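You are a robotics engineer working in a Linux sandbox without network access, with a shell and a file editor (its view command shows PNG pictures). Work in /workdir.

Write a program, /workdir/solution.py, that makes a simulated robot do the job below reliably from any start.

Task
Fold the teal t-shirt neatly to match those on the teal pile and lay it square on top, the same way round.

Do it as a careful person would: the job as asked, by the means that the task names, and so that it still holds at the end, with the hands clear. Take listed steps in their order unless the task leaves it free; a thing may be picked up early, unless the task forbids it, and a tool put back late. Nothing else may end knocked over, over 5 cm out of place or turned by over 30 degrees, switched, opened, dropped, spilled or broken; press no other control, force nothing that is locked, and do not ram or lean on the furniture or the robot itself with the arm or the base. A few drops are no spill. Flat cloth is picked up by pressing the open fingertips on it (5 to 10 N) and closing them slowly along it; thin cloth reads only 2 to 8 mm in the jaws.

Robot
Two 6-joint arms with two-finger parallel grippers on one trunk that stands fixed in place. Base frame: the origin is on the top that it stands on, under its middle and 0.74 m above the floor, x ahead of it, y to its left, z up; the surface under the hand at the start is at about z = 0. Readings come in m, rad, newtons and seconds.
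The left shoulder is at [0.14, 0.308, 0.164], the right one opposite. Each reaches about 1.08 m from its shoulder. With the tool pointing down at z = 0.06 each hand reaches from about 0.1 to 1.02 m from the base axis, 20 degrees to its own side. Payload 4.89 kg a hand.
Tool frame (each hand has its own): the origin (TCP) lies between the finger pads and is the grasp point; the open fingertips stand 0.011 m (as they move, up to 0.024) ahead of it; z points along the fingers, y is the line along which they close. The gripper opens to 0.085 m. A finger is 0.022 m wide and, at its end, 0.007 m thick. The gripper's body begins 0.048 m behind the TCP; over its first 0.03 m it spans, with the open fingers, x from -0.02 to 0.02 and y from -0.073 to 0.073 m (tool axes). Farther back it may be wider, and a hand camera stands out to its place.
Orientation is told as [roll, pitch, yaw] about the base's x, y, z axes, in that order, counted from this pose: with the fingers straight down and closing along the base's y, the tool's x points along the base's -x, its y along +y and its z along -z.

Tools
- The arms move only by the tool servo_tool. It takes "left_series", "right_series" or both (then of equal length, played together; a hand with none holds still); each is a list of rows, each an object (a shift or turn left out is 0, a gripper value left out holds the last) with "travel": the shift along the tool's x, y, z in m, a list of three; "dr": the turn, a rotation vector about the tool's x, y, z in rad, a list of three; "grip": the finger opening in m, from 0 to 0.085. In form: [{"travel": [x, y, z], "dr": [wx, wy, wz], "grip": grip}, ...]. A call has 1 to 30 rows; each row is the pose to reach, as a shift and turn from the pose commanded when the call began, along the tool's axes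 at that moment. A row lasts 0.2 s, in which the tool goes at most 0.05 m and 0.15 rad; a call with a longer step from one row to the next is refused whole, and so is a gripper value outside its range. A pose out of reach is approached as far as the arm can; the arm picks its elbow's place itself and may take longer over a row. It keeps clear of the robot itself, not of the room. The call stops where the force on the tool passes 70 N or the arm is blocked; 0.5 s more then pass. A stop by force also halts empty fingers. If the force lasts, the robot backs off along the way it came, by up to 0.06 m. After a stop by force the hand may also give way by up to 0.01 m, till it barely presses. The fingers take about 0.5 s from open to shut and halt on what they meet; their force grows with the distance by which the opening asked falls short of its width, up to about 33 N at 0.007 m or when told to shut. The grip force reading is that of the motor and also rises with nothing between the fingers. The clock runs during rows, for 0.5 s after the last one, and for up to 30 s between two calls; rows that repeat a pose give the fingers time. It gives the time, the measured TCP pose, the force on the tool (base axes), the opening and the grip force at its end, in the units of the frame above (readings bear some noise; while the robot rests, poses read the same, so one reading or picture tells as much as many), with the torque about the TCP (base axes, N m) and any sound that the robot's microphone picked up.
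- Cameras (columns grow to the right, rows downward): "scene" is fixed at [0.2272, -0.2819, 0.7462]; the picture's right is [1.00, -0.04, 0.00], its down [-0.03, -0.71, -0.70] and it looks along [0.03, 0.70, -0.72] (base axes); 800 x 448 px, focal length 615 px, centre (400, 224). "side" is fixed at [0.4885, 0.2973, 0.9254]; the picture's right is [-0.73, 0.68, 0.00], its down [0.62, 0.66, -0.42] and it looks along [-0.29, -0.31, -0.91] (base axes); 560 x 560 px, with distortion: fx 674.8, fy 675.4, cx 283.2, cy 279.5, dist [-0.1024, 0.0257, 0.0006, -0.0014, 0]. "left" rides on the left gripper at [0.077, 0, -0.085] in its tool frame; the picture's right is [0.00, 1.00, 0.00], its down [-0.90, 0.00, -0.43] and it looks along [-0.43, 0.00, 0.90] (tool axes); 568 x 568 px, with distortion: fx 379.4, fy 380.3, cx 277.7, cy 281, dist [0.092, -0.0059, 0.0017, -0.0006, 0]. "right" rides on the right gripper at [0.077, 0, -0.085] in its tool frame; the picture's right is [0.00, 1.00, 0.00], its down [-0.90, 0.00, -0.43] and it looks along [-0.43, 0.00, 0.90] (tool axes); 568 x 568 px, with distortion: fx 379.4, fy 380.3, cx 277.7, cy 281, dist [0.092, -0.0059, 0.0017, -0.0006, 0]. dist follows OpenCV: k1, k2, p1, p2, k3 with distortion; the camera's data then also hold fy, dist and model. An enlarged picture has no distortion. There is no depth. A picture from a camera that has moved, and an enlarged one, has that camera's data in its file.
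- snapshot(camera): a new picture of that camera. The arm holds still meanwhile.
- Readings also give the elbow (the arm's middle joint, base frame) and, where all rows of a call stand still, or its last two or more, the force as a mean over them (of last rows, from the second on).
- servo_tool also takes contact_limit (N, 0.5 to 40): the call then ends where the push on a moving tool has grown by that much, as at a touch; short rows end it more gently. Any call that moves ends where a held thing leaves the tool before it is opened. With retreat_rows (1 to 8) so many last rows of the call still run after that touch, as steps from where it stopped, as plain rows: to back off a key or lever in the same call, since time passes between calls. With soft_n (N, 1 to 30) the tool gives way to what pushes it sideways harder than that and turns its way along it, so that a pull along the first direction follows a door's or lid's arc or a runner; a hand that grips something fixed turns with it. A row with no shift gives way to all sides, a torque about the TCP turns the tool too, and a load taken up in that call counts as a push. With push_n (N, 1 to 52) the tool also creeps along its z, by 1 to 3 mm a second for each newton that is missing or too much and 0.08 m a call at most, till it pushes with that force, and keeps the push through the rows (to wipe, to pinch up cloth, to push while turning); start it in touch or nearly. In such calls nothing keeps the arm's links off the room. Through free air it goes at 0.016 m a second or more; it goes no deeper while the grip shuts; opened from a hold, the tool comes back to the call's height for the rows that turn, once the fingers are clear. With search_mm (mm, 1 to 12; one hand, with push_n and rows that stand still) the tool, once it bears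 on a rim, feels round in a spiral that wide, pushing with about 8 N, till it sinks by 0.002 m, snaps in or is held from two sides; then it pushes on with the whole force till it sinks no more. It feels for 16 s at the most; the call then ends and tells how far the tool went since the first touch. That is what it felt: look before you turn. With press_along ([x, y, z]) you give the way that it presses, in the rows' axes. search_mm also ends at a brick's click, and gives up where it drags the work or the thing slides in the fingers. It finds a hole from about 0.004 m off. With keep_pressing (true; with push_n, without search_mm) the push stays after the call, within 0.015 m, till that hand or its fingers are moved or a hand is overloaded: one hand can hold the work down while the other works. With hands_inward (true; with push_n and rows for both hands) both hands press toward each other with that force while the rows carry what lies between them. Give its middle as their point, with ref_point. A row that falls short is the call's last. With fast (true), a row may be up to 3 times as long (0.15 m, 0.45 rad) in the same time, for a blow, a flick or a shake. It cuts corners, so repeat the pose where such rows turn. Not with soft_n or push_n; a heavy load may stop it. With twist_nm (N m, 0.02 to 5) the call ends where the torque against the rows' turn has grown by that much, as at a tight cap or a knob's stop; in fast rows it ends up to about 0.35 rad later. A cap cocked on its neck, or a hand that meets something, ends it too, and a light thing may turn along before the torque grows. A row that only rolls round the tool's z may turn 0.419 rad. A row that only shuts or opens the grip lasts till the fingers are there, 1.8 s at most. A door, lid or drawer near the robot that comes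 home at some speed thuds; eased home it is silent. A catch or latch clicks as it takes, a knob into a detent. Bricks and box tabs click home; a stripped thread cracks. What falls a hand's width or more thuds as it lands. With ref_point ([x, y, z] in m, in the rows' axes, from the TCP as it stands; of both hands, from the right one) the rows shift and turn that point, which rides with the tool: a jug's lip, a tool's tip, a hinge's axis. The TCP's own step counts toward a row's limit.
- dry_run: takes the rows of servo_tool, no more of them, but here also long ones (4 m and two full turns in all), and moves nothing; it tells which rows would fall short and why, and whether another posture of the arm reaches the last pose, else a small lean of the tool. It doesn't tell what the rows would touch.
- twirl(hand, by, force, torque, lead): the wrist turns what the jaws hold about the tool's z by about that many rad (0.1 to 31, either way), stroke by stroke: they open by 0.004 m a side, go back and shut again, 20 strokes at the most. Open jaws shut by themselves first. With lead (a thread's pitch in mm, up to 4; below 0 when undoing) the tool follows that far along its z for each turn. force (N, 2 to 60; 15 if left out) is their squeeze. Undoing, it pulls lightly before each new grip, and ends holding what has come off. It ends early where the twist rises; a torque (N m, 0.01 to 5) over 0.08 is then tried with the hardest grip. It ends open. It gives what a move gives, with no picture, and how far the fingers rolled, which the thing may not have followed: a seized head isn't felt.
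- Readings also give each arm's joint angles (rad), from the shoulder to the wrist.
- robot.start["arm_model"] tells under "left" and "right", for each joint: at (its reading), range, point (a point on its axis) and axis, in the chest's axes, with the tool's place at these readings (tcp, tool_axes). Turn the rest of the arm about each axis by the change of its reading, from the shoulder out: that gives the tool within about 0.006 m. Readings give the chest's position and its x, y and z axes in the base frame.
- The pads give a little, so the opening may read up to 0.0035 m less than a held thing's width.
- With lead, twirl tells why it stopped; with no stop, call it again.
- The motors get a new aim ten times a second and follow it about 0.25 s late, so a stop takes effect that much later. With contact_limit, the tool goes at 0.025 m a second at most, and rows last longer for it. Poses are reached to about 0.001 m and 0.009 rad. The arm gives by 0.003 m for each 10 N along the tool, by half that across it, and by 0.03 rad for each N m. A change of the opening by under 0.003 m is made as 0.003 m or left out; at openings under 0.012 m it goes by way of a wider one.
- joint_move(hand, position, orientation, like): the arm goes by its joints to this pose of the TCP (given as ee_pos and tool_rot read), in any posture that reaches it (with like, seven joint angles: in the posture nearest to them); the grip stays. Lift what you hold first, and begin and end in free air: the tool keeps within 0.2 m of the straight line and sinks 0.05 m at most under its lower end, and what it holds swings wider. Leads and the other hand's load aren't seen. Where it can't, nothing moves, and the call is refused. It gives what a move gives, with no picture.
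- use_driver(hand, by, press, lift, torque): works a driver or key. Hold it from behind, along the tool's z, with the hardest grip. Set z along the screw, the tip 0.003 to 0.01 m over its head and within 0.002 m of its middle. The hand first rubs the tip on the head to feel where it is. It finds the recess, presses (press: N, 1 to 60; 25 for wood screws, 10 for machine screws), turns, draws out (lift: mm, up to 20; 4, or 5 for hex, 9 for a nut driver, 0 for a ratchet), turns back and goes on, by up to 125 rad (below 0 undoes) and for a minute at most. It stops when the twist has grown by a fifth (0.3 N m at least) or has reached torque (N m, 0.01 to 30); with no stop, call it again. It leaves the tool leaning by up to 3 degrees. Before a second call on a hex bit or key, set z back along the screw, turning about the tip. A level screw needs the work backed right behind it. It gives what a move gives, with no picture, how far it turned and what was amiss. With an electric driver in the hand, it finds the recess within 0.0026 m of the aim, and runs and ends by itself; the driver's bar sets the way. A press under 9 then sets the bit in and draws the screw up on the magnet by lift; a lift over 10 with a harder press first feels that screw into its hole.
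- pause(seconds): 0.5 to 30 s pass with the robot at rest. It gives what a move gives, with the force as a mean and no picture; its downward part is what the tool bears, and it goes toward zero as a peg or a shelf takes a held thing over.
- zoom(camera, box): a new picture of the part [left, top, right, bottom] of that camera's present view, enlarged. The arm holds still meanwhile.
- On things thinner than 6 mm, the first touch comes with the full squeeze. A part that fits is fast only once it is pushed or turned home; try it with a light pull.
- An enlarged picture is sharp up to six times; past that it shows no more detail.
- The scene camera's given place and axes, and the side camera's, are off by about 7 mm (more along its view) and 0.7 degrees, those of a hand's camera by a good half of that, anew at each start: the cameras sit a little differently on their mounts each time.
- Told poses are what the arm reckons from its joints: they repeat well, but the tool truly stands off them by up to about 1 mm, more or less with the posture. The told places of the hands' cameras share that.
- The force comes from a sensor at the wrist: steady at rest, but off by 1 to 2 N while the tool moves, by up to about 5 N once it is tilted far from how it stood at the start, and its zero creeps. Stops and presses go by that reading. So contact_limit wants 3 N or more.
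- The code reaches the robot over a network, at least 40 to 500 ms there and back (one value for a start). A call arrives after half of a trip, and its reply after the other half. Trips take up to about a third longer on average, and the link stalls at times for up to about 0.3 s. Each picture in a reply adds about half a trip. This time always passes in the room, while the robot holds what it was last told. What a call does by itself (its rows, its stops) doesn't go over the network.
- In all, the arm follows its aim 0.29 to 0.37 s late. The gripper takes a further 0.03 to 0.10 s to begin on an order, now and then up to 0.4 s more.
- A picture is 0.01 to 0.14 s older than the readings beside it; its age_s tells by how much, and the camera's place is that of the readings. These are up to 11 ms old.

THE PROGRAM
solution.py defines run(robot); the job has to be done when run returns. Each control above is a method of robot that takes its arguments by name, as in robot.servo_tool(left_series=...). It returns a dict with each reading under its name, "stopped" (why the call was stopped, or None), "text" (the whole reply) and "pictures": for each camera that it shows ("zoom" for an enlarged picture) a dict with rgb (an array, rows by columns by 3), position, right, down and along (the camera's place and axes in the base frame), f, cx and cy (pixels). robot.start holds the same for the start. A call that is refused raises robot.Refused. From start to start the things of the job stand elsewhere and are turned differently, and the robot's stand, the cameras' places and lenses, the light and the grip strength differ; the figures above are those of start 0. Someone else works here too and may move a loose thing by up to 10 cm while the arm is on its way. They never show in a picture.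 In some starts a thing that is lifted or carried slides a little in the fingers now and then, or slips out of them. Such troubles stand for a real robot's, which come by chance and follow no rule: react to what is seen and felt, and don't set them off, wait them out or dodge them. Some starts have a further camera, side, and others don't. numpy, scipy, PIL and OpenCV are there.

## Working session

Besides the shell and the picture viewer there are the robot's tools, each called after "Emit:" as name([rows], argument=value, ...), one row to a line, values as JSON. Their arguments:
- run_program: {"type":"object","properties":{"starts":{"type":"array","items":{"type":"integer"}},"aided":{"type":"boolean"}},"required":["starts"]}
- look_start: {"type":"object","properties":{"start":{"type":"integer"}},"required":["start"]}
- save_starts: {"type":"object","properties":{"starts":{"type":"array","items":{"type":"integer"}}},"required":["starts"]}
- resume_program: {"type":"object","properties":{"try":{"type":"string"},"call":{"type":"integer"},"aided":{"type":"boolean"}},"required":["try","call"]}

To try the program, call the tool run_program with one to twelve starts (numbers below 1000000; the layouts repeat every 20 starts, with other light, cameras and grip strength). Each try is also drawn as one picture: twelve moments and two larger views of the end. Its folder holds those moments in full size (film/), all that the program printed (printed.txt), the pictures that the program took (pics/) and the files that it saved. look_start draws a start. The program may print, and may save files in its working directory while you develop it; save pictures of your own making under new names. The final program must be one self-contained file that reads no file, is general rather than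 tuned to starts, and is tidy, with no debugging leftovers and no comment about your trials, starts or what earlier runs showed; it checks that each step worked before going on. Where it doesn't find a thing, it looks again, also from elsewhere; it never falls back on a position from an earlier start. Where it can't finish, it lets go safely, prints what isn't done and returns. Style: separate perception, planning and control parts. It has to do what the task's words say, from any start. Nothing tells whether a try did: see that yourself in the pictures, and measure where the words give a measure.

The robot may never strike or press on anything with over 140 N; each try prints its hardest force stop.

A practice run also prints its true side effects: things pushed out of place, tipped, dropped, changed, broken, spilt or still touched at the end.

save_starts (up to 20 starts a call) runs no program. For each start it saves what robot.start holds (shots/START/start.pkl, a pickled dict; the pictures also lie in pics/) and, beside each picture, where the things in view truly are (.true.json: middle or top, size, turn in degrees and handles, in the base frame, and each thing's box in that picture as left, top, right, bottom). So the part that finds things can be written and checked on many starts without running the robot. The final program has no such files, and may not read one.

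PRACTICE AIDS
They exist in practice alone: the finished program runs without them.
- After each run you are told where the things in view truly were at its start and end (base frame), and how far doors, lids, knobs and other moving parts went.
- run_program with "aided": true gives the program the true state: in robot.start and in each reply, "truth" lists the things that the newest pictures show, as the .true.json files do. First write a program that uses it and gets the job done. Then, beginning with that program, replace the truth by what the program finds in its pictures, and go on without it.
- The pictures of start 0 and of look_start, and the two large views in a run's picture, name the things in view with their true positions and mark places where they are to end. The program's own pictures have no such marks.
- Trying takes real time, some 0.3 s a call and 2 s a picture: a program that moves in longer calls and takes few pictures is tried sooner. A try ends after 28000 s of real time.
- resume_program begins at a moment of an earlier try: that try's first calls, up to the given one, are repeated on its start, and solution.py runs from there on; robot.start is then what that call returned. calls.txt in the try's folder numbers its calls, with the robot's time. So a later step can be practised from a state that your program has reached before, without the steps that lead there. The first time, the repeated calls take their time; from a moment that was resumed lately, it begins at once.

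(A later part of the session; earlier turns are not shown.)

```bash
cd /workdir; ls -la dev dev/src; cat dev/src/kinematics.py
```

```text
dev:
total 15240
drwxr-xr-x 4 agent agent    4096 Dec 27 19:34 .
drwxr-xr-x 7 agent agent    4096 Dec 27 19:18 ..
drwxr-xr-x 2 agent agent    4096 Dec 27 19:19 __pycache__
-rw-r--r-- 1 agent agent    7038 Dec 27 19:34 exp3.py
-rw-r--r-- 1 agent agent    2562 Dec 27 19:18 fake.py
-rw-r--r-- 1 agent agent    2083 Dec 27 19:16 kin.py
-rw-r--r-- 1 agent agent    2444 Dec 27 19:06 lib0.py
-rw-r--r-- 1 agent agent    4661 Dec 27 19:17 lib1.py
-rw-r--r-- 1 agent agent 3384012 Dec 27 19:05 m0.png
-rw-r--r-- 1 agent agent 3363640 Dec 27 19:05 m1.png
-rw-r--r-- 1 agent agent 3453338 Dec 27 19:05 m2.png
-rw-r--r-- 1 agent agent 3459353 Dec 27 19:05 m3.png
-rw-r--r-- 1 agent agent    1204 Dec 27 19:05 mont.py
-rw-r--r-- 1 agent agent     891 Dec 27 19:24 show.py
-rw-r--r-- 1 agent agent    1785 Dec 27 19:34 spy.py
drwxr-xr-x 2 agent agent    4096 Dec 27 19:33 src
-rw-r--r-- 1 agent agent     295 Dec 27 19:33 t1.py
-rw-r--r-- 1 agent agent    1165 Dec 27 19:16 t2.py
-rw-r--r-- 1 agent agent     819 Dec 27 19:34 tf.py
-rw-r--r-- 1 agent agent 1863069 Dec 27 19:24 v.png

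dev/src:
total 36
drwxr-xr-x 2 agent agent  4096 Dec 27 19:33 .
drwxr-xr-x 4 agent agent  4096 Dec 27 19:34 ..
-rw-r--r-- 1 agent agent  4590 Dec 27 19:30 kinematics.py
-rw-r--r-- 1 agent agent 10508 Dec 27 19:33 motion.py
-rw-r--r-- 1 agent agent  4245 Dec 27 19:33 vision.py
import numpy as np
from scipy.spatial.transform import Rotation

HANDS = ("left", "right")
TOOL_DOWN = np.diag([-1.0, 1.0, -1.0])
X, Y, Z, ROLL, PITCH, YAW, GRIP = range(7)
OPEN = 0.085


def unit(v):
    v = np.asarray(v, float)
    return v / np.maximum(np.linalg.norm(v, axis=-1, keepdims=True), 1e-12)


def wrap(angle):
    return (angle + np.pi) % (2 * np.pi) - np.pi


def heading(v):
    return float(np.arctan2(v[1], v[0]))


def direction(angle):
    return np.array([np.cos(angle), np.sin(angle)])


def tool_axes(angles):
    """Rotation matrices of the tool for [roll, pitch, yaw] rows."""
    return Rotation.from_euler("xyz", angles).as_matrix() @ TOOL_DOWN


def segment_gaps(a0, a1, b0, b1):
    """Shortest distances between segments; the arguments broadcast."""
    u, v, w = a1 - a0, b1 - b0, a0 - b0
    uu, vv, uv = (u * u).sum(-1) + 1e-12, (v * v).sum(-1) + 1e-12, (u * v).sum(-1)
    uw, vw = (u * w).sum(-1), (v * w).sum(-1)
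    s = np.clip((uv * vw - vv * uw) / np.maximum(uu * vv - uv * uv, 1e-12), 0, 1)
    t = np.clip((uv * s + vw) / vv, 0, 1)
    s = np.clip((uv * t - uw) / uu, 0, 1)
    return np.linalg.norm(w + s[..., None] * u - t[..., None] * v, axis=-1)


class Arm:
    """Closed-form posture of one arm (elbow up) and its outline as capsules."""

    # pedestal, shoulder, upper arm, elbow, forearm, wrist 1, 2 and 3, knuckles, fingers, camera
    RADII = np.array([0.075, 0.06, 0.055, 0.06, 0.045, 0.045, 0.045, 0.045, 0.025, 0.015, 0.025])
    HAND_PARTS = slice(5, None)

    def __init__(self, model, chest):
        points = np.array(model["point"])[[0, 1, 3, 4, 5, 6]] + chest
        across = np.array(model["axis"][1])
        self.base = points[0]
        self.side = 1.0 if self.base[1] < 0 else -1.0
        self.limits = np.array(model["range"])[[0, 1, 3, 4, 5, 6]]
        flat = points - np.outer(points @ across, across)
        self.upper, self.fore = np.linalg.norm(np.diff(flat[1:4], axis=0), axis=1)
        self.wrist = abs((points[5] - points[4]) @ model["axis"][5])
        self.offset = abs((points[5] - points[0]) @ across)
        self.tool = abs((model["tcp"] + chest - points[4]) @ model["axis"][6])

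    def solve(self, poses):
        """Joint angles, the margin (rad) to limits and singularities, and capsules for each pose."""
        axes = tool_axes(poses[:, ROLL:GRIP])
        tcp, (tx, ty, tz) = poses[:, :3], axes.transpose(2, 0, 1)
        up = np.array([0.0, 0.0, 1.0])
        hub = tcp - self.tool * tz
        rel = hub - self.base
        radius = np.hypot(rel[:, 0], rel[:, 1])
        swing = np.arctan2(rel[:, 1], rel[:, 0]) - self.side * np.arcsin(np.minimum(self.offset / radius, 1))
        out = np.c_[np.cos(swing), np.sin(swing), 0 * swing]
        inward = self.side * np.cross(up, out)
        link = unit(self.side * np.cross(tz, inward))
        knee = hub - self.wrist * link
        r, h = ((knee - self.base) * out).sum(1), knee[:, 2] - self.base[2]
        bend = (r * r + h * h - self.upper ** 2 - self.fore ** 2) / (2 * self.upper * self.fore)
        q3 = np.arccos(np.clip(bend, -1, 1))
        q2 = np.arctan2(r, h) - np.arctan2(self.fore * np.sin(q3), self.upper + self.fore * np.cos(q3))
        q4 = q2 + q3 + np.pi / 2 - np.arctan2((link * out).sum(1), link[:, 2])
        q4 = wrap(q4 - self.limits[3].mean()) + self.limits[3].mean()
        q5 = np.arccos(np.clip((tz * inward).sum(1), -1, 1))
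        q6 = self.side * np.arctan2((link * ty).sum(1), -(link * tx).sum(1))
        joints = np.c_[self.side * swing, q2, q3, q4, q5, q6]
        margin = np.minimum(joints - self.limits[:, 0], self.limits[:, 1] - joints).min(1)
        margin = np.min([margin, 4 * (0.98 - bend), np.sin(q5) - 0.25, 5 * (radius - self.offset - 0.04)], axis=0)

        hinge = np.broadcast_to(self.base, hub.shape)
        elbow = hinge + self.upper * (np.sin(q2)[:, None] * out + np.cos(q2)[:, None] * up)
        shift = self.offset * inward
        jaw = (poses[:, GRIP:] / 2 + 0.003) * ty
        knuckle = (0.038 + 0.13 * poses[:, GRIP:]) * ty
        capsules = [(hinge - 0.16 * up, hinge), (hinge, hinge + 1.1 * shift), (hinge + shift, elbow + shift),
                    (elbow + 1.1 * shift, elbow), (elbow, knee - shift), (knee - 1.1 * shift, knee),
                    (knee - 0.015 * link, hub), (hub - 0.015 * tz, tcp - 0.11 * tz),
                    (tcp - 0.075 * tz - knuckle, tcp - 0.075 * tz + knuckle), (tcp - jaw, tcp + jaw),
                    (tcp - 0.13 * tz - 0.05 * tx, tcp - 0.095 * tz + 0.08 * tx)]
        return joints, margin, np.array(capsules).transpose(2, 0, 1, 3)
```

```bash
cd /workdir/dev; cat src/motion.py; cat src/vision.py
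```

```text
from kinematics import *


def tip_reach(opening):
    """How far the fingertips stand ahead of the TCP at an opening."""
    return 0.024 - 0.057 + np.sqrt(0.057 ** 2 - np.maximum(opening / 2 - 0.006, 0) ** 2)


def tips_to_tcp(tips):
    """TCP poses for poses that give the fingertips' place and lowest height."""
    poses = tips.copy()
    poses[:, :3] -= tip_reach(tips[:, GRIP:]) * tool_axes(tips[:, ROLL:GRIP])[:, :, 2]
    poses[:, Z] += 0.009 * np.abs(np.sin(tips[:, PITCH]))
    return poses


def tcp_to_tips(pose):
    return 2 * pose - tips_to_tcp(pose[None])[0]


class Route:
    """Fingertip rows for both hands. Pitch is only a wish: Cell.plan settles it."""

    def __init__(self, poses):
        self.rows = {h: [tcp_to_tips(poses[h])] for h in HANDS}
        self.firm = {h: [0.0] for h in HANDS}
        self.breaks = []

    def at(self, hand):
        return self.rows[hand][-1]

    def to(self, goals, rows=1, step=0.045, turn=0.3, firm=1.0, swing_about=None):
        """Adds a leg. goals maps hands to dicts with any of at, z, roll, pitch, yaw, grip."""
        ends = {}
        for hand in HANDS:
            end, goal = self.at(hand).copy(), goals.get(hand, {})
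            place = goal.get("at", ())
            end[:len(place)] = place
            for name, index in (("z", Z), ("roll", ROLL), ("pitch", PITCH), ("yaw", YAW), ("grip", GRIP)):
                end[index] = goal.get(name, end[index])
            change = end - self.at(hand)
            rows = max(rows, np.linalg.norm(change[:3]) / step, np.linalg.norm(change[ROLL:GRIP]) / turn)
            ends[hand] = end
        rows = int(np.ceil(rows))
        for hand in HANDS:
            start = self.at(hand)
            leg = np.linspace(start, ends[hand], rows + 1)[1:]
            if swing_about:
                pivot = swing_about[hand]
                a, b = start[:2] - pivot, ends[hand][:2] - pivot
                radii = np.linspace(np.linalg.norm(a), np.linalg.norm(b), rows + 1)[1:]
                leg[:, :2] = pivot + radii[:, None] * unit(leg[:, :2] - pivot)
            self.rows[hand] += list(leg)
            self.firm[hand] += [goals.get(hand, {}).get("firm", firm)] * rows
        return self

    def pause_here(self):
        """Ends a piece, so that the controller can check how things stand."""
        self.breaks.append(len(self.rows["left"]) - 1)
        return self


class Plan:
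    def __init__(self, poses, breaks, cost, margin):
        self.cost, self.margin = cost, margin
        cuts = sorted({0, *breaks, len(poses["left"]) - 1})
        self.pieces = [{h: poses[h][a + 1:b + 1] for h in HANDS} for a, b in zip(cuts, cuts[1:])]


class Cell:
    """The two arms, the camera mast between them, the table top and the wall."""

    MAST = np.array([[[0.0, 0.0, 0.0], [0.03, 0.0, 0.1]], [[0.01, 0.0, 0.12], [-0.25, 0.0, 1.0]]])
    MAST_RADII = np.array([0.05, 0.025])
    LAMP_HEIGHT = 1.1
    PITCHES = np.arange(-12, 13) * 0.1
    COMFORT = 0.025

    def __init__(self, start, wall):
        chest = np.array(start["chest position"])
        self.arms = {h: Arm(start["arm_model"][h], chest) for h in HANDS}
        self.bases = {h: self.arms[h].base[:2] for h in HANDS}
        self.wall = wall

    def margins(self, hand, poses):
        """Room (m) that one arm has to its limits and the fixed things, and its capsules."""
        arm = self.arms[hand]
        joints, slack, ends = arm.solve(poses)
        radii, part = Arm.RADII, Arm.HAND_PARTS
        wrist_turn = arm.side * (joints[:, 0] * arm.side - poses[:, YAW])
        room = [0.15 * slack, 0.15 * (arm.limits[5, 1] + 0.5 - np.abs(wrist_turn)),
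                (self.wall - ends[..., X].max(0) - radii).min(1),
                (self.LAMP_HEIGHT - ends[..., Z].max(0) - radii).min(1),
                (ends[..., Z].min(0) - radii)[:, [5, 6, 7, 8, 10]].min(1)]
        gaps = segment_gaps(ends[0, :, 2:, None], ends[1, :, 2:, None], self.MAST[:, 0], self.MAST[:, 1])
        room.append((gaps - radii[2:, None] - self.MAST_RADII).min((1, 2)))
        gaps = segment_gaps(ends[0, :, 6:, None], ends[1, :, 6:, None], ends[0, :, None, :3], ends[1, :, None, :3])
        room.append((gaps - radii[6:, None] - radii[:3]).min((1, 2)) + 0.01)
        gaps = segment_gaps(ends[0, :, 8:], ends[1, :, 8:], ends[0, :, 4:5], ends[1, :, 4:5])
        room.append((gaps - radii[8:] - radii[4]).min(1))
        return np.min(room, axis=0), ends

    @staticmethod
    def between(ends, others):
        """Room between the outer parts of one arm and the whole of the other."""
        gaps = segment_gaps(ends[0, ..., 4:, None, :], ends[1, ..., 4:, None, :],
                            others[0, ..., None, :, :], others[1, ..., None, :, :])
        return (gaps - Arm.RADII[4:, None] - Arm.RADII).min((-1, -2))

    def _smoothest(self, cost, start, limit):
        """Cheapest run of pitches through a rows-by-pitches cost table."""
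        change = np.abs(self.PITCHES[:, None] - self.PITCHES)
        moving = np.where(change < limit, 0.5 * change + 20 * change ** 2, 1e6)
        total, back = 300 * (self.PITCHES - start) ** 2, []
        for row in cost[1:]:
            options = total + moving
            back.append(options.argmin(1))
            total = options.min(1) + row
        run = [total.argmin()]
        for pointers in back[::-1]:
            run.append(pointers[run[-1]])
        return np.array(run[::-1]), total.min()

    def plan(self, route):
        """Picks each row's pitch so that both arms have room."""
        count, tables = len(self.PITCHES), {}
        for hand in HANDS:
            tips = np.array(route.rows[hand])
            grid = np.repeat(tips[:, None], count, 1)
            grid[..., PITCH] = self.PITCHES
            room, ends = self.margins(hand, tips_to_tcp(grid.reshape(-1, 7)))
            wish = np.array(route.firm[hand])[:, None] * (self.PITCHES - tips[:, PITCH:YAW]) ** 2
            tables[hand] = tips, room.reshape(-1, count), ends.reshape(2, len(tips), count, -1, 3), wish
        runs, costs, rooms, poses = {}, {}, {}, {}
        for hand, other in (("left", "right"), ("right", "left"), ("left", "right")):
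            tips, room, ends, wish = tables[hand]
            index = np.arange(len(tips))
            if other in runs:
                room = np.minimum(room, self.between(ends, tables[other][2][:, index, runs[other], None]))
            penalty = 1.5 * (np.maximum(self.COMFORT - room, 0) / 0.01) ** 2 + 3000 * np.maximum(-room, 0)
            runs[hand], costs[hand] = self._smoothest(wish + penalty, tips[0, PITCH], 0.25)
            rooms[hand] = room[index, runs[hand]]
        for hand in HANDS:
            tips = tables[hand][0]
            tips[1:, PITCH] = self.PITCHES[runs[hand][1:]]
            poses[hand] = tips_to_tcp(tips)
        margin = min(rooms[h][1:].min() - min(rooms[h][0], 0) for h in HANDS)
        return Plan(poses, route.breaks, sum(costs.values()) + 0.3 * len(poses["left"]), margin)

    def yaw_choices(self, hand, place, jaw_angle):
        """The two yaws that close the jaws along a direction and suit the wrist at a place."""
        natural = heading(np.asarray(place[:2]) - self.bases[hand]) - 0.3 * self.arms[hand].side
        return [natural + wrap(jaw_angle + turn - natural) for turn in (-np.pi / 2, np.pi / 2)]


class Driver:
    """Plays rows of TCP poses and keeps track of what was commanded."""

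    def __init__(self, robot):
        self.robot, self.reading = robot, robot.start
        self.poses = {h: self.measured(h) for h in HANDS}

    def measured(self, hand, yaw_near=0.0):
        roll, pitch, yaw = self.reading[hand + "_tool_rot"]
        return np.r_[self.reading[hand + "_ee_pos"], roll, pitch, yaw_near + wrap(yaw - yaw_near),
                     min(self.reading[hand + "_opening"], OPEN)]

    def opening(self, hand):
        return self.reading[hand + "_opening"]

    def force(self, hand):
        return np.array(self.reading[hand + "_contact_force"])

    def play(self, piece, **options):
        """Returns why the move ended early, or None."""
        both = np.stack([np.vstack([self.poses[h], piece[h]]) for h in HANDS], 1)
        rows = [both[0]]
        for a, b in zip(both, both[1:]):
            limit = 1.0 if options else 3.0
            need = max(np.linalg.norm((b - a)[:, :3], axis=1).max() / 0.049,
                       np.abs((b - a)[:, ROLL:GRIP]).sum(1).max() / 0.148) / limit
            rows += list(np.linspace(a, b, int(need) + 2)[1:])
        calls = -(-(len(rows) - 1) // 30)
        for part in np.array_split(np.array(rows[1:]), calls):
            trouble = self._call({h: part[:, i] for i, h in enumerate(HANDS)}, options)
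            if trouble:
                return trouble
        return None

    def _call(self, piece, options):
        arguments = dict(options)
        for hand in HANDS:
            path = np.vstack([self.poses[hand], piece[hand]])
            steps = np.diff(path, axis=0)
            if np.abs(steps).max() < 1e-7 and (hand == "left" or "left_series" in arguments):
                continue
            axes = tool_axes(path[:, ROLL:GRIP])
            travel = (path[1:, :3] - path[0, :3]) @ axes[0]
            turns = Rotation.from_matrix(axes[0].T @ axes[1:]).as_rotvec()
            series = [{"travel": t.tolist(), "dr": r.tolist()} for t, r in zip(travel, turns)]
            for row, grip, step in zip(series, path[1:, GRIP], steps[:, GRIP]):
                if abs(step) > 1e-6:
                    row["grip"] = float(np.clip(grip, 0, OPEN))
            arguments[hand + "_series"] = series
            if np.linalg.norm(steps[:, :3], axis=1).max() > 0.0495 or np.abs(steps[:, ROLL:GRIP]).sum(1).max() > 0.149:
                arguments["fast"] = True
        self.reading = self.robot.servo_tool(**arguments)
        trouble = self.reading["stopped"]
        for hand in HANDS:
            goal = piece[hand][-1]
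            now = self.measured(hand, goal[YAW])
            short = hand + " hand out of reach" in self.reading["text"] and (
                np.linalg.norm((now - goal)[:3]) > 0.006 or np.abs(now - goal)[ROLL:GRIP].max() > 0.04)
            if self.reading["stopped"] or short or "push_n" in options:
                now[GRIP] = goal[GRIP] if not self.reading["stopped"] else now[GRIP] * (now[GRIP] > 0.025)
                goal = now
            if short and not trouble:
                trouble = hand + " hand fell short"
            self.poses[hand] = goal.copy()
        return trouble
from kinematics import *
import cv2
from scipy import ndimage, optimize


class View:
    """A picture with its camera; offset corrects the camera's mounting (shift, turn in its own axes)."""

    def __init__(self, picture, offset=np.zeros(6)):
        self.picture, self.rgb = picture, picture["rgb"]
        told = np.array([picture["right"], picture["down"], picture["along"]], float).T
        self.origin = np.array(picture["position"]) + told @ offset[:3]
        self.axes = told @ Rotation.from_rotvec(offset[3:]).as_matrix()
        self.matrix = np.array([[picture["f"], 0, picture["cx"]],
                                [0, picture.get("fy", picture["f"]), picture["cy"]], [0, 0, 1.0]])
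        self.distortion = np.array(picture.get("dist", np.zeros(5)), float)

    def project(self, points):
        local = (points - self.origin) @ self.axes
        depth = np.maximum(local[..., 2], 1e-3)
        u, v = np.clip(local[..., 0] / depth, -2, 2), np.clip(local[..., 1] / depth, -2, 2)
        k1, k2, p1, p2, _ = self.distortion
        r2 = u * u + v * v
        gain = 1 + k1 * r2 + k2 * r2 * r2
        u, v = (u * gain + 2 * p1 * u * v + p2 * (r2 + 2 * u * u), v * gain + 2 * p2 * u * v + p1 * (r2 + 2 * v * v))
        return np.stack([u, v], -1) * np.diag(self.matrix)[:2] + self.matrix[:2, 2]

    def rays(self, pixels):
        flat = cv2.undistortPoints(np.asarray(pixels, float).reshape(-1, 1, 2), self.matrix, self.distortion)[:, 0]
        return unit(np.c_[flat, np.ones(len(flat))] @ self.axes.T)

    def on_plane(self, pixels, z):
        rays = self.rays(pixels)
        return (self.origin + rays * ((z - self.origin[Z]) / rays[:, Z:]))[:, :2]


class TopMap:
    """A view redrawn on a level plane: rows run along the base's x, columns along its y."""

    def __init__(self, view, z, low=(-0.1, -0.8), high=(0.9, 0.9), cell=0.002):
        self.view, self.z, self.low, self.cell = view, z, np.array(low, float), cell
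        xs, ys = np.meshgrid(np.arange(low[0], high[0], cell), np.arange(low[1], high[1], cell), indexing="ij")
        self.places = np.stack([xs, ys], -1)
        self.pixels = view.project(np.stack([xs, ys, np.full_like(xs, z)], -1)).astype(np.float32)
        self.rgb = self.redraw(view.rgb)
        self.seen = self.redraw(unblocked(view.rgb).astype(np.uint8) * 255) > 250

    def redraw(self, image):
        return cv2.remap(image, self.pixels[..., 0], self.pixels[..., 1], cv2.INTER_LINEAR)

    def index(self, places):
        return (np.asarray(places) - self.low) / self.cell

    def sample(self, field, places, order=1):
        return ndimage.map_coordinates(field, np.moveaxis(self.index(places), -1, 0), order=order, mode="nearest")


def unblocked(rgb):
    """Pixels of a hand camera that its open fingers leave free."""
    rows, columns = np.indices(rgb.shape[:2]) / rgb.shape[0]
    return ~((rows > 0.595) & (np.abs(columns - 0.49) > 0.215)) & (rows < 0.93)


def tealness(rgb):
    red, green, blue = np.moveaxis(cv2.GaussianBlur(rgb, (0, 0), 0.7).astype(np.float32), -1, 0)
    score = (np.minimum(green, 1.25 * blue) - red) / (green + red + 10)
    return np.where(blue < 1.12 * green + 2, score, 0)


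def table_edges(view):
    """Where the table ends: x of the wall and y of its left edge (None where not seen)."""
    top = TopMap(view, 0.0, (0.2, -0.4), (0.9, 0.9))
    shade = np.log(top.rgb.astype(np.float32) + 10)
    usable = top.seen & ~ndimage.binary_dilation(tealness(top.rgb) > 0.1, iterations=10)
    xs, ys = top.places[:, 0, X], top.places[0, :, Y]

    def first_line(axis, along, allowed, least):
        change = np.abs(ndimage.gaussian_filter1d(shade, 1.5, axis=axis, order=1)).sum(-1)
        valid = ndimage.binary_erosion(usable & allowed, iterations=5)
        profile = np.array([np.percentile(c[v], 30) if v.sum() > 30 else 0
                            for c, v in zip(np.moveaxis(change, axis, 0), np.moveaxis(valid, axis, 0))])
        if profile.max() < least:
            return None
        return float(along[np.argmax(profile > 0.6 * profile.max())])

    wall = first_line(0, xs, (xs[:, None] > 0.5) & (ys < 0.45), 0.03)
    left = first_line(1, ys, (xs[:, None] < (wall or 0.6) - 0.02) & (ys > 0.35), 0.05)
    return wall, left
```

```bash
cd /workdir/dev; cat exp3.py; cat spy.py; cat fake.py; cat tf.py; cat show.py
```

```text
import sys, itertools, time
sys.path[:0]=['/workdir/dev','/workdir/dev/src']
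from motion import *
from vision import *
from spy import Spy
L,R=HANDS
class Job:
    def __init__(s,robot):
        s.robot=Spy(robot); s.d=Driver(s.robot)
        e=[table_edges(View(robot.start['pictures'][h])) for h in HANDS]
        s.wall=min(w for w,_ in e if w); s.left=e[0][1]; s.cell=Cell(robot.start,s.wall)
    def best(s,build,*choices):
        t=time.process_time()
        plans=[(s.cell.plan(build(Route(s.d.poses),*c)),c) for c in itertools.product(*choices)]
        p,c=min(plans,key=lambda a:a[0].cost)
        print('   plan',build.__name__,[(round(a.cost),round(a.margin,3)) for a,_ in plans],np.round(c,2),'cpu %.2f'%(time.process_time()-t))
        return p
    def run(s,plan):
        for p in plan.pieces: s.d.play(p)
    def snap(s,h,tag):
        s.robot.tag=tag; return View(s.robot.snapshot(camera=h)['pictures'][h])
    def looks(s):
        return {L:dict(at=(min(0.42,s.wall-0.24),s.yc,0.56),yaw=0,roll=0,pitch=0.3,grip=OPEN,firm=5),R:dict(at=(0.36,min(-0.28,s.yc-0.45),0.33),yaw=0,roll=0,pitch=0.4,grip=OPEN)}
    def free(s,r,g): return r.to(g,step=0.11,turn=0.38,swing_about=s.cell.bases)
def pinch(r,job,spec,extra={},o=0.05,n=4,z=0.0):
    job.free(r,{**extra,**{h:dict(at=(*p,0.11),yaw=y,roll=0,pitch=0,grip=o) for h,(p,y) in spec.items()}})
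    r.to({h:dict(z=0.012+z) for h in spec},rows=2,step=0.1); r.to({h:dict(z=0.011+z) for h in spec}).pause_here()
    r.to({h:dict(z=z) for h in spec},rows=1)
    r.to({h:dict(grip=0,z=z+0.0005) for h in spec},rows=n); r.to({h:dict(z=z+0.001) for h in spec},rows=1)
    return r.pause_here()
def outline(view):
    top=TopMap(view,0.005); m=(tealness(top.rgb)>0.12)&top.seen
    return top,m
def run(robot):
    j=Job(robot); k=j.robot.k; V=VAR[k]; d=j.d; cell=j.cell
    j.yc=j.left-0.40
    def look(r): return j.free(r,j.looks())
    j.run(j.best(look)); j.snap(L,'heap'); j.snap(R,'pile')
    pile=[t for t in j.robot.truth if t['name'].startswith('folded')][0]; pc=np.array(pile['centre']); a=np.radians(pile['yaw'])
    ymin=pc[1]+abs(np.sin(a))*0.1075+abs(np.cos(a))*0.122+0.02
    t=j.robot.shirt() or [x for x in robot.start['truth'] if x['name']=='teal t-shirt'][0]
    S=np.array(t['own_corners'][3])[:2]; out=unit(S-np.array(t['centre'])[:2]); g=S-V.get('inset',0.022)*out
    HP=np.array([min(0.44,j.wall-0.2),0.08,0.70])
    def lift(r,y):
        pinch(r,j,{R:(g,y)},{L:dict(at=(0.36,0.62,0.40),yaw=-1.3,pitch=-0.8,roll=0)},z=V['z'])
        r.to({R:dict(z=0.2)},rows=3,step=0.1)
        r.to({R:dict(at=HP,yaw=0.8,pitch=-0.7),L:dict(at=(0.42,0.44,0.34),yaw=-1.55,pitch=-0.9,firm=10)},step=0.08)
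        return r.to({R:dict(z=HP[2]+0.002)},rows=2)
    j.run(j.best(lift,cell.yaw_choices(R,g,heading(out)+np.pi/2)))
    j.snap(L,'hangA')
    def low():
        t=j.robot.shirt(); C=np.array(t['own_corners']); i=np.argmin(C[:3,2]); print('   lowest',i); return C[i]+0.025*unit(t['centre']-C[i])
    P=low(); yaw=-0.75; ax=tool_axes([0,-1.0,yaw])[:,2]
    def near(r): return r.to({L:dict(at=P-0.15*ax,yaw=yaw,pitch=-1.0,firm=10)},step=0.1)
    j.run(j.best(near)); j.snap(L,'hangB'); P=low()
    D=np.linalg.norm(P-HP)+V.get('extra',0.01); y0=max(ymin,-0.2)+0.02; x1=j.wall-0.08; x0=max(x1-0.40,0.25)
    print('   D',D)
    def catch(r):
        r.to({L:dict(at=P+0.022*ax,firm=10)}); r.to({L:dict(at=P+0.023*ax,grip=0,firm=10)}); r.to({L:dict(at=P+0.022*ax,firm=10)},rows=3).pause_here()
        r.to({L:dict(at=(0.40,y0+D,0.5),yaw=-0.9,pitch=-0.6),R:dict(at=(0.40,y0,0.5),yaw=0.9,pitch=-0.6)},rows=7,step=0.1).pause_here()
        r.to({h:dict(at=(x0,r.at(h)[Y],0.38),pitch=-0.2) for h in HANDS},rows=4,step=0.06)
        r.to({h:dict(z=0.32) for h in HANDS},rows=2)
        r.to({L:dict(at=(x1,y0+D,0.02),pitch=-0.3),R:dict(at=(x1,y0,0.02),pitch=-0.3)},rows=10)
        r.to({h:dict(z=0.012,grip=0.04) for h in HANDS}); r.to({h:dict(z=0.013) for h in HANDS},rows=2)
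        r.to({h:dict(z=0.12) for h in HANDS},step=0.06)
        return j.free(r,j.looks())
    j.run(j.best(catch)); view=j.snap(L,'diag'); t=j.robot.shirt(); C=np.array(t['own_corners'])[:,:2]; neck=np.array(t['neck'][:2])
    top,m=outline(view); lab,_=ndimage.label(m); m=lab==np.bincount(lab[m&(top.places[...,1]>ymin)]).argmax()
    c=max(cv2.findContours(m.astype(np.uint8),cv2.RETR_EXTERNAL,cv2.CHAIN_APPROX_NONE)[0],key=len)[:,0,::-1]*top.cell+top.low
    H2,S2=C[1],C[2]
    if abs(np.linalg.norm(H2-S2)-0.37)>0.05: print('not a diagonal lay'); return
    i=np.argmin(np.linalg.norm(c-S2,axis=1)); c=np.roll(c,-i,0)
    if np.linalg.norm(c[25]-neck)>np.linalg.norm(c[-25]-neck): c=c[::-1]
    e=c[np.argmax(np.linalg.norm(c-S2,axis=1)>=V['d'])]
    sgn=np.sign(np.linalg.det([S2-H2,S2-neck])); vv=direction(heading(S2-H2)-sgn*0.265); uu=direction(heading(vv)+sgn*np.pi/2)
    gs=e-0.012*uu-0.008*vv; gh=H2+0.022*vv-0.008*uu
    us,vs=0.176+(gs-H2)@uu,(gs-H2)@vv; uh,vh=0.168,0.022
    print('   grasp',gs,gh,'us,vs',us,vs)
    yh=max(ymin,-0.25)+0.02+0.46; fold=V.get('fold'); xf=j.wall-0.10
    if not fold: xf=j.wall-0.045-(us-0.105)
    def side(r,yl,yr):
        pinch(r,j,{L:(gh,yl),R:(gs,yr)},z=V['z'],o=V.get('o',0.05))
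        ya={}
        for h,y in((L,yl),(R,yr)):
            rot=wrap(-np.pi/2-heading(vv)); ya[h]=y+rot; ya[h]=np.pi/2+np.pi*np.round((ya[h]-np.pi/2)/np.pi)
        Yh={L:yh-vh,R:yh-vs}; rr={L:uh-0.105,R:us-0.105}
        def at(m,al,lean=0): return {h:dict(at=(xf+m+(rr[h]-m)*np.sin(al),Yh[h],max(0.012,(rr[h]-m)*np.cos(al))),yaw=ya[h],roll=-lean*np.sin(ya[h]),pitch=0) for h in HANDS}
        r.to({h:dict(z=0.10) for h in HANDS},rows=2,step=0.06)
        g0=at(-0.42,0.0); 
        for h in HANDS: g0[h]['at']=(max(xf-0.37,0.22 if h==L else 0.15),)+tuple(g0[h]['at'][1:])
        mid={h:dict(at=(0.38,Yh[h],g0[h]['at'][2]),yaw=ya[h]) for h in HANDS}
        r.to(mid,step=0.08); r.to(g0,step=0.05); r.to({},rows=1)
        al=V['al']
        r.to(at(-0.33,al*0.6),rows=3); r.to(at(-0.1,al,0.2),rows=7)
        if fold:
            r.to(at(0,al,0.35),rows=4); r.to(at(0,-0.4,0.35),rows=2); r.to(at(0,-1.0,0.35),rows=2); r.to(at(0,-1.5,0.35),rows=2)
        else:
            r.to(at(0,0.8,0.4),rows=4); r.to(at(0,1.57,0.5),rows=3)
        r.to({},rows=1).pause_here()
        r.to({h:dict(grip=0.035,z=0.014) for h in HANDS}); r.to({h:dict(z=0.016) for h in HANDS},rows=2)
        r.to({h:dict(z=0.12) for h in HANDS},step=0.06)
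        return j.free(r,j.looks())
    p=j.best(side,cell.yaw_choices(L,gh,heading(uu)),cell.yaw_choices(R,gs,heading(uu)))
    print('   xf',xf,'yh',yh)
    j.run(p); j.snap(L,'laid')
VAR={15:dict(z=0.001,d=0.04,al=0.35),18:dict(z=0.002,d=0.01,al=0.35),7:dict(z=0.003,d=0.08,al=0.35),14:dict(z=0.002,d=0.12,al=0.35),
     9:dict(z=0.002,d=0.05,al=0.55),2:dict(z=0.002,d=0.05,al=0.2),
     3:dict(z=0.001,d=0.04,al=0.35,fold=1),10:dict(z=0.002,d=0.07,al=0.35,fold=1),0:dict(z=0.003,d=0.04,al=0.55,fold=1),5:dict(z=0.002,d=0.02,al=0.35,fold=1),
     4:dict(z=0.002,d=0.04,al=0.2,fold=1),6:dict(z=0.002,d=0.10,al=0.35,fold=1)}
"""development wrapper round the robot: logs calls, keeps the truth, pickles pictures"""
import time,os,pickle,numpy as np
class Spy:
    def __init__(s,robot):
        s.r=robot; s.start=robot.start; s.Refused=robot.Refused; s.n=0; s.t=robot.start.get('time',0); s.truth=robot.start.get('truth'); s.tag='pic'
        s.k=int(os.getcwd().split('start')[-1].split('_')[0]); s.last=robot.start
    def shirt(s):
        for t in s.truth or []:
            if t['name']=='teal t-shirt': return t
    def __getattr__(s,name):
        def f(**k):
            t=time.time(); s.n+=1; r=getattr(s.r,name)(**k)
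            if r.get('truth'): s.truth=r['truth']
            msg=f"[{s.n} {name[:5]}] {time.strftime('%H:%M:%S')} {time.time()-t:.0f}s"
            if 'left_ee_pos' in r:
                msg+=f" sim {r['time']-s.t:.1f} t={r['time']} "+' '.join(f"{h[0]} {np.round(r[h+'_ee_pos'],3).tolist()} {np.round(r[h+'_tool_rot'],1).tolist()} F{r[h+'_contact_force']} o{r[h+'_opening']}" for h in('left','right')).replace(', ',',')
                s.t=r['time']; s.last=r
                if r['stopped']: msg+='\n     !! STOP '+r['stopped'][:160]
                for l in r['text'].split('\n'):
                    if 'out of reach' in l or 'sound' in l or 'heard' in l: msg+='\n     !! '+l[:200]
            for c,p in r.get('pictures',{}).items():
                pickle.dump({'pic':p,'truth':r.get('truth'),'reading':{a:b for a,b in s.last.items() if a not in('pictures',)}},open(f'{s.n:03d}_{s.tag}.pkl','wb')); msg+=f' {s.tag}'
                sh=s.shirt()
                if sh and r.get('truth'): msg+=f" {sh.get('own_corners')} n{sh.get('neck')} open {sh.get('lies_open')} top {sh.get('top_z')}".replace(', ',',')
            print(msg,flush=True)
            return r
        return f
"""kinematic stand-in for the robot: checks rows, reach and wall clearance, no cloth"""
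import sys,os,pickle,json,glob,numpy as np,importlib.util
sys.path.insert(0,'/workdir/dev')
from kin import *
class Refused(Exception): pass
class Fake:
    Refused=Refused
    def __init__(s,k,truths=None):
        s.start=pickle.load(open(f'/workdir/shots/{k}/start.pkl','rb')); s.arm=arms(k); s.q={h:a.at.copy() for h,a in s.arm.items()}
        s.start['truth']=json.load(open(f'/workdir/shots/{k}/pics/000_side.true.json'))['things']; s.t=0; s.o={'left':.085,'right':.085}; s.truths=truths or []
        s.cmd={h:s.arm[h].fk(s.q[h])[:2] for h in s.q}
    def reply(s,text=''):
        r={'stopped':None,'text':text,'time':round(s.t,1)}
        for h,a in s.arm.items():
            p,R,_,_=a.fk(s.q[h]); r[h+'_ee_pos']=p.tolist(); r[h+'_tool_rot']=Rot.from_matrix(R@R0).as_euler('xyz').tolist()
            r[h+'_opening']=max(0.004,round(s.o[h],3)); r[h+'_contact_force']=[0,0,0]; r[h+'_joint angles']=np.insert(s.q[h],2,0).tolist()
        return r
    def servo_tool(s,left_series=None,right_series=None,fast=False,**k):
        txt=''
        for h,rows in(('left',left_series),('right',right_series)):
            if rows is None: continue
            assert len(rows)<=30; n=len(rows); p0,Ra=s.cmd[h]; pl,Rl=p0,Ra; bad=None; xmax=0; dq=0
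            for i,r in enumerate(rows):
                p=p0+Ra@r.get('travel',[0,0,0]); R=Ra@Rot.from_rotvec(r.get('dr',[0,0,0])).as_matrix(); m=3 if fast else 1
                assert np.linalg.norm(p-pl)<=0.05*m and Rot.from_matrix(Rl.T@R).magnitude()<=0.15*m; pl,Rl=p,R
                q,e=s.arm[h].ik(p,R,s.q[h]); dq=max(dq,np.abs(q-s.q[h]).max()); s.q[h]=q; s.o[h]=r.get('grip',s.o[h])
                if e>0.002 and (bad is None or e>bad[1]): bad=(i,round(e,3),p.round(2),q.round(2))
            s.cmd[h]=(p,R)
            if bad: txt+=f'{h} hand out of reach {bad}\n'
            if dq>0.6: txt+=f'{h} sound: joint step {dq:.2f}\n'
        s.t+=0.2*n+0.8
        return s.reply(txt)
    def snapshot(s,camera):
        s.t+=0.4; r={'pictures':{camera:s.start['pictures'][camera]}}
        if s.truths: r['truth']=s.truths.pop(0)
        return r
    def zoom(s,camera,box): r=s.snapshot(camera); r['pictures']['zoom']=r['pictures'][camera]; return r
def go(k,truths=None):
    os.makedirs(f'/tmp/f_start{k}',exist_ok=True); os.chdir(f'/tmp/f_start{k}')
    sp=importlib.util.spec_from_file_location('sol','/workdir/solution.py'); m=importlib.util.module_from_spec(sp); sp.loader.exec_module(m); m.run(Fake(k,truths))
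import fake,sys,numpy as np,cv2,pickle
sys.path.insert(0,'src')
import exp3, vision
P=[{'name':'folded teal t-shirt','centre':[.25,-.2,.03],'yaw':-90}]
def sh(c,n=(0,0,0),ce=(.42,.1,.45)): return [{'name':'teal t-shirt','centre':list(ce),'own_corners':c,'neck':n,'lies_open':0,'top_z':0}]
def outline(view):
    top=vision.TopMap(view,0.005); m=np.zeros(top.seen.shape,np.uint8)
    cv2.fillPoly(m,[np.int32(top.index(np.array([[.56,.5],[.22,.31],[.2,.2],[.3,.05],[.56,-.03]]))[:,::-1])],1); return top,m>0
exp3.outline=outline
for k in map(int,sys.argv[1:]):
    f=fake.Fake(k); t0=[t for t in f.start['truth'] if t['name']=='teal t-shirt']
    T=sh([[.45,.2,.35],[.42,.1,.18],[.38,.1,.25],[.42,.12,.72]])
    print('=====',k); fake.go(k,[t0+P,t0+P,T,T,sh([[0,0,0],[.56,.5,0],[.22,.31,0],[.56,-.03,0]],(.3,.08,0))]*2)
import sys,pickle,cv2,numpy as np,glob,os
def upright(p):
    im=p['rgb']; r,d=p['right'],p['down']
    if abs(p['along'][2])<0.8 and d[2]>0.3: im=im[::-1,::-1]
    return np.ascontiguousarray(im)
def load(f):
    if f.endswith('.pkl'): return upright(pickle.load(open(f,'rb'))['pic'])
    return cv2.imread(f)[...,::-1].copy()
if __name__=='__main__':
    h=int(sys.argv[1]); n=int(sys.argv[2]); ims=[]
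    for f in sys.argv[3:]:
        im=load(f); im=cv2.resize(im,(int(im.shape[1]*h/im.shape[0]),h),interpolation=cv2.INTER_AREA)
        cv2.putText(im,f.replace('runs/','').replace('start','s').replace('.pkl','').replace('.png',''),(3,14),0,0.45,(255,0,0),1); ims.append(im)
    rows=[np.hstack(ims[i:i+n]) for i in range(0,len(ims),n)]; W=max(r.shape[1] for r in rows)
    cv2.imwrite('/workdir/dev/v.png',np.vstack([np.pad(r,((0,0),(0,W-r.shape[1]),(0,0))) for r in rows])[...,::-1])
```

```bash
cd /workdir/dev; sed -i 's/np.array(capsules).transpose(2, 0, 1, 3)/np.array(capsules).transpose(1, 2, 0, 3)/' src/kinematics.py; python3 tf.py 15 3 10 5 0 2>&1 | cut -c1-190 | grep -E '==|plan|!!|grasp|Error|Trace|line'
```

```text
===== 15
   plan look [(2, np.float64(0.079))] [] cpu 0.01
   plan lift [(15, np.float64(0.022)), (16, np.float64(0.022))] [1.78] cpu 0.06
   plan near [(4, np.float64(0.029))] [] cpu 0.01
     !! left sound: joint step 1.03
   plan catch [(19, np.float64(0.022))] [] cpu 0.05
   grasp [0.22611075 0.26701892] [0.54987186 0.47889501] us,vs 0.2430173605509986 0.4015854693852719
   plan side [(30, np.float64(0.023)), (6649, np.float64(-0.064)), (29, np.float64(0.02)), (6644, np.float64(-0.064))] [-2.37  0.77] cpu 0.25
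===== 3
   plan look [(2, np.float64(0.109))] [] cpu 0.01
   plan lift [(974, np.float64(-0.047)), (1419, np.float64(-0.053))] [1.2] cpu 0.06
   plan near [(4, np.float64(0.029))] [] cpu 0.01
     !! left sound: joint step 1.03
   plan catch [(20, np.float64(0.024))] [] cpu 0.04
   grasp [0.22611075 0.26701892] [0.54987186 0.47889501] us,vs 0.2430173605509986 0.4015854693852719
   plan side [(31, np.float64(0.02)), (5045, np.float64(-0.057)), (38, np.float64(0.015)), (5044, np.float64(-0.057))] [0.77 0.77] cpu 0.26
===== 10
   plan look [(2, np.float64(0.106))] [] cpu 0.01
   plan lift [(65, np.float64(-0.003)), (74, np.float64(-0.003))] [1.72] cpu 0.06
   plan near [(4, np.float64(0.029))] [] cpu 0.01
     !! left sound: joint step 1.03
   plan catch [(19, np.float64(0.024))] [] cpu 0.04
   grasp [0.22211075 0.23701892] [0.54987186 0.47889501] us,vs 0.22437387123547184 0.42542703615723226
   plan side [(28, np.float64(0.022)), (5299, np.float64(-0.053)), (27, np.float64(0.022)), (5295, np.float64(-0.053))] [-2.37  0.77] cpu 0.27
===== 5
   plan look [(6, np.float64(0.031))] [] cpu 0.01
   plan lift [(13, np.float64(0.042)), (13, np.float64(0.042))] [1.39] cpu 0.06
     !! left sound: joint step 0.63
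   plan near [(4, np.float64(0.029))] [] cpu 0.01
     !! left sound: joint step 1.03
   plan catch [(20, np.float64(0.024))] [] cpu 0.04
   grasp [0.23011075 0.28701892] [0.54987186 0.47889501] us,vs 0.2545137871312235 0.3847381498392581
   plan side [(47, np.float64(0.015)), (4915, np.float64(-0.058)), (48, np.float64(0.012)), (4920, np.float64(-0.058))] [0.77 0.77] cpu 0.28
===== 0
   plan look [(2, np.float64(0.107))] [] cpu 0.01
   plan lift [(54, np.float64(0.001)), (68, np.float64(-0.0))] [1.91] cpu 0.06
   plan near [(4, np.float64(0.029))] [] cpu 0.01
     !! left sound: joint step 1.03
   plan catch [(20, np.float64(0.024))] [] cpu 0.04
   grasp [0.22611075 0.26701892] [0.54987186 0.47889501] us,vs 0.2430173605509986 0.4015854693852719
   plan side [(44, np.float64(0.001)), (6689, np.float64(-0.06)), (44, np.float64(0.001)), (6685, np.float64(-0.06))] [-2.37  0.77] cpu 0.26
```

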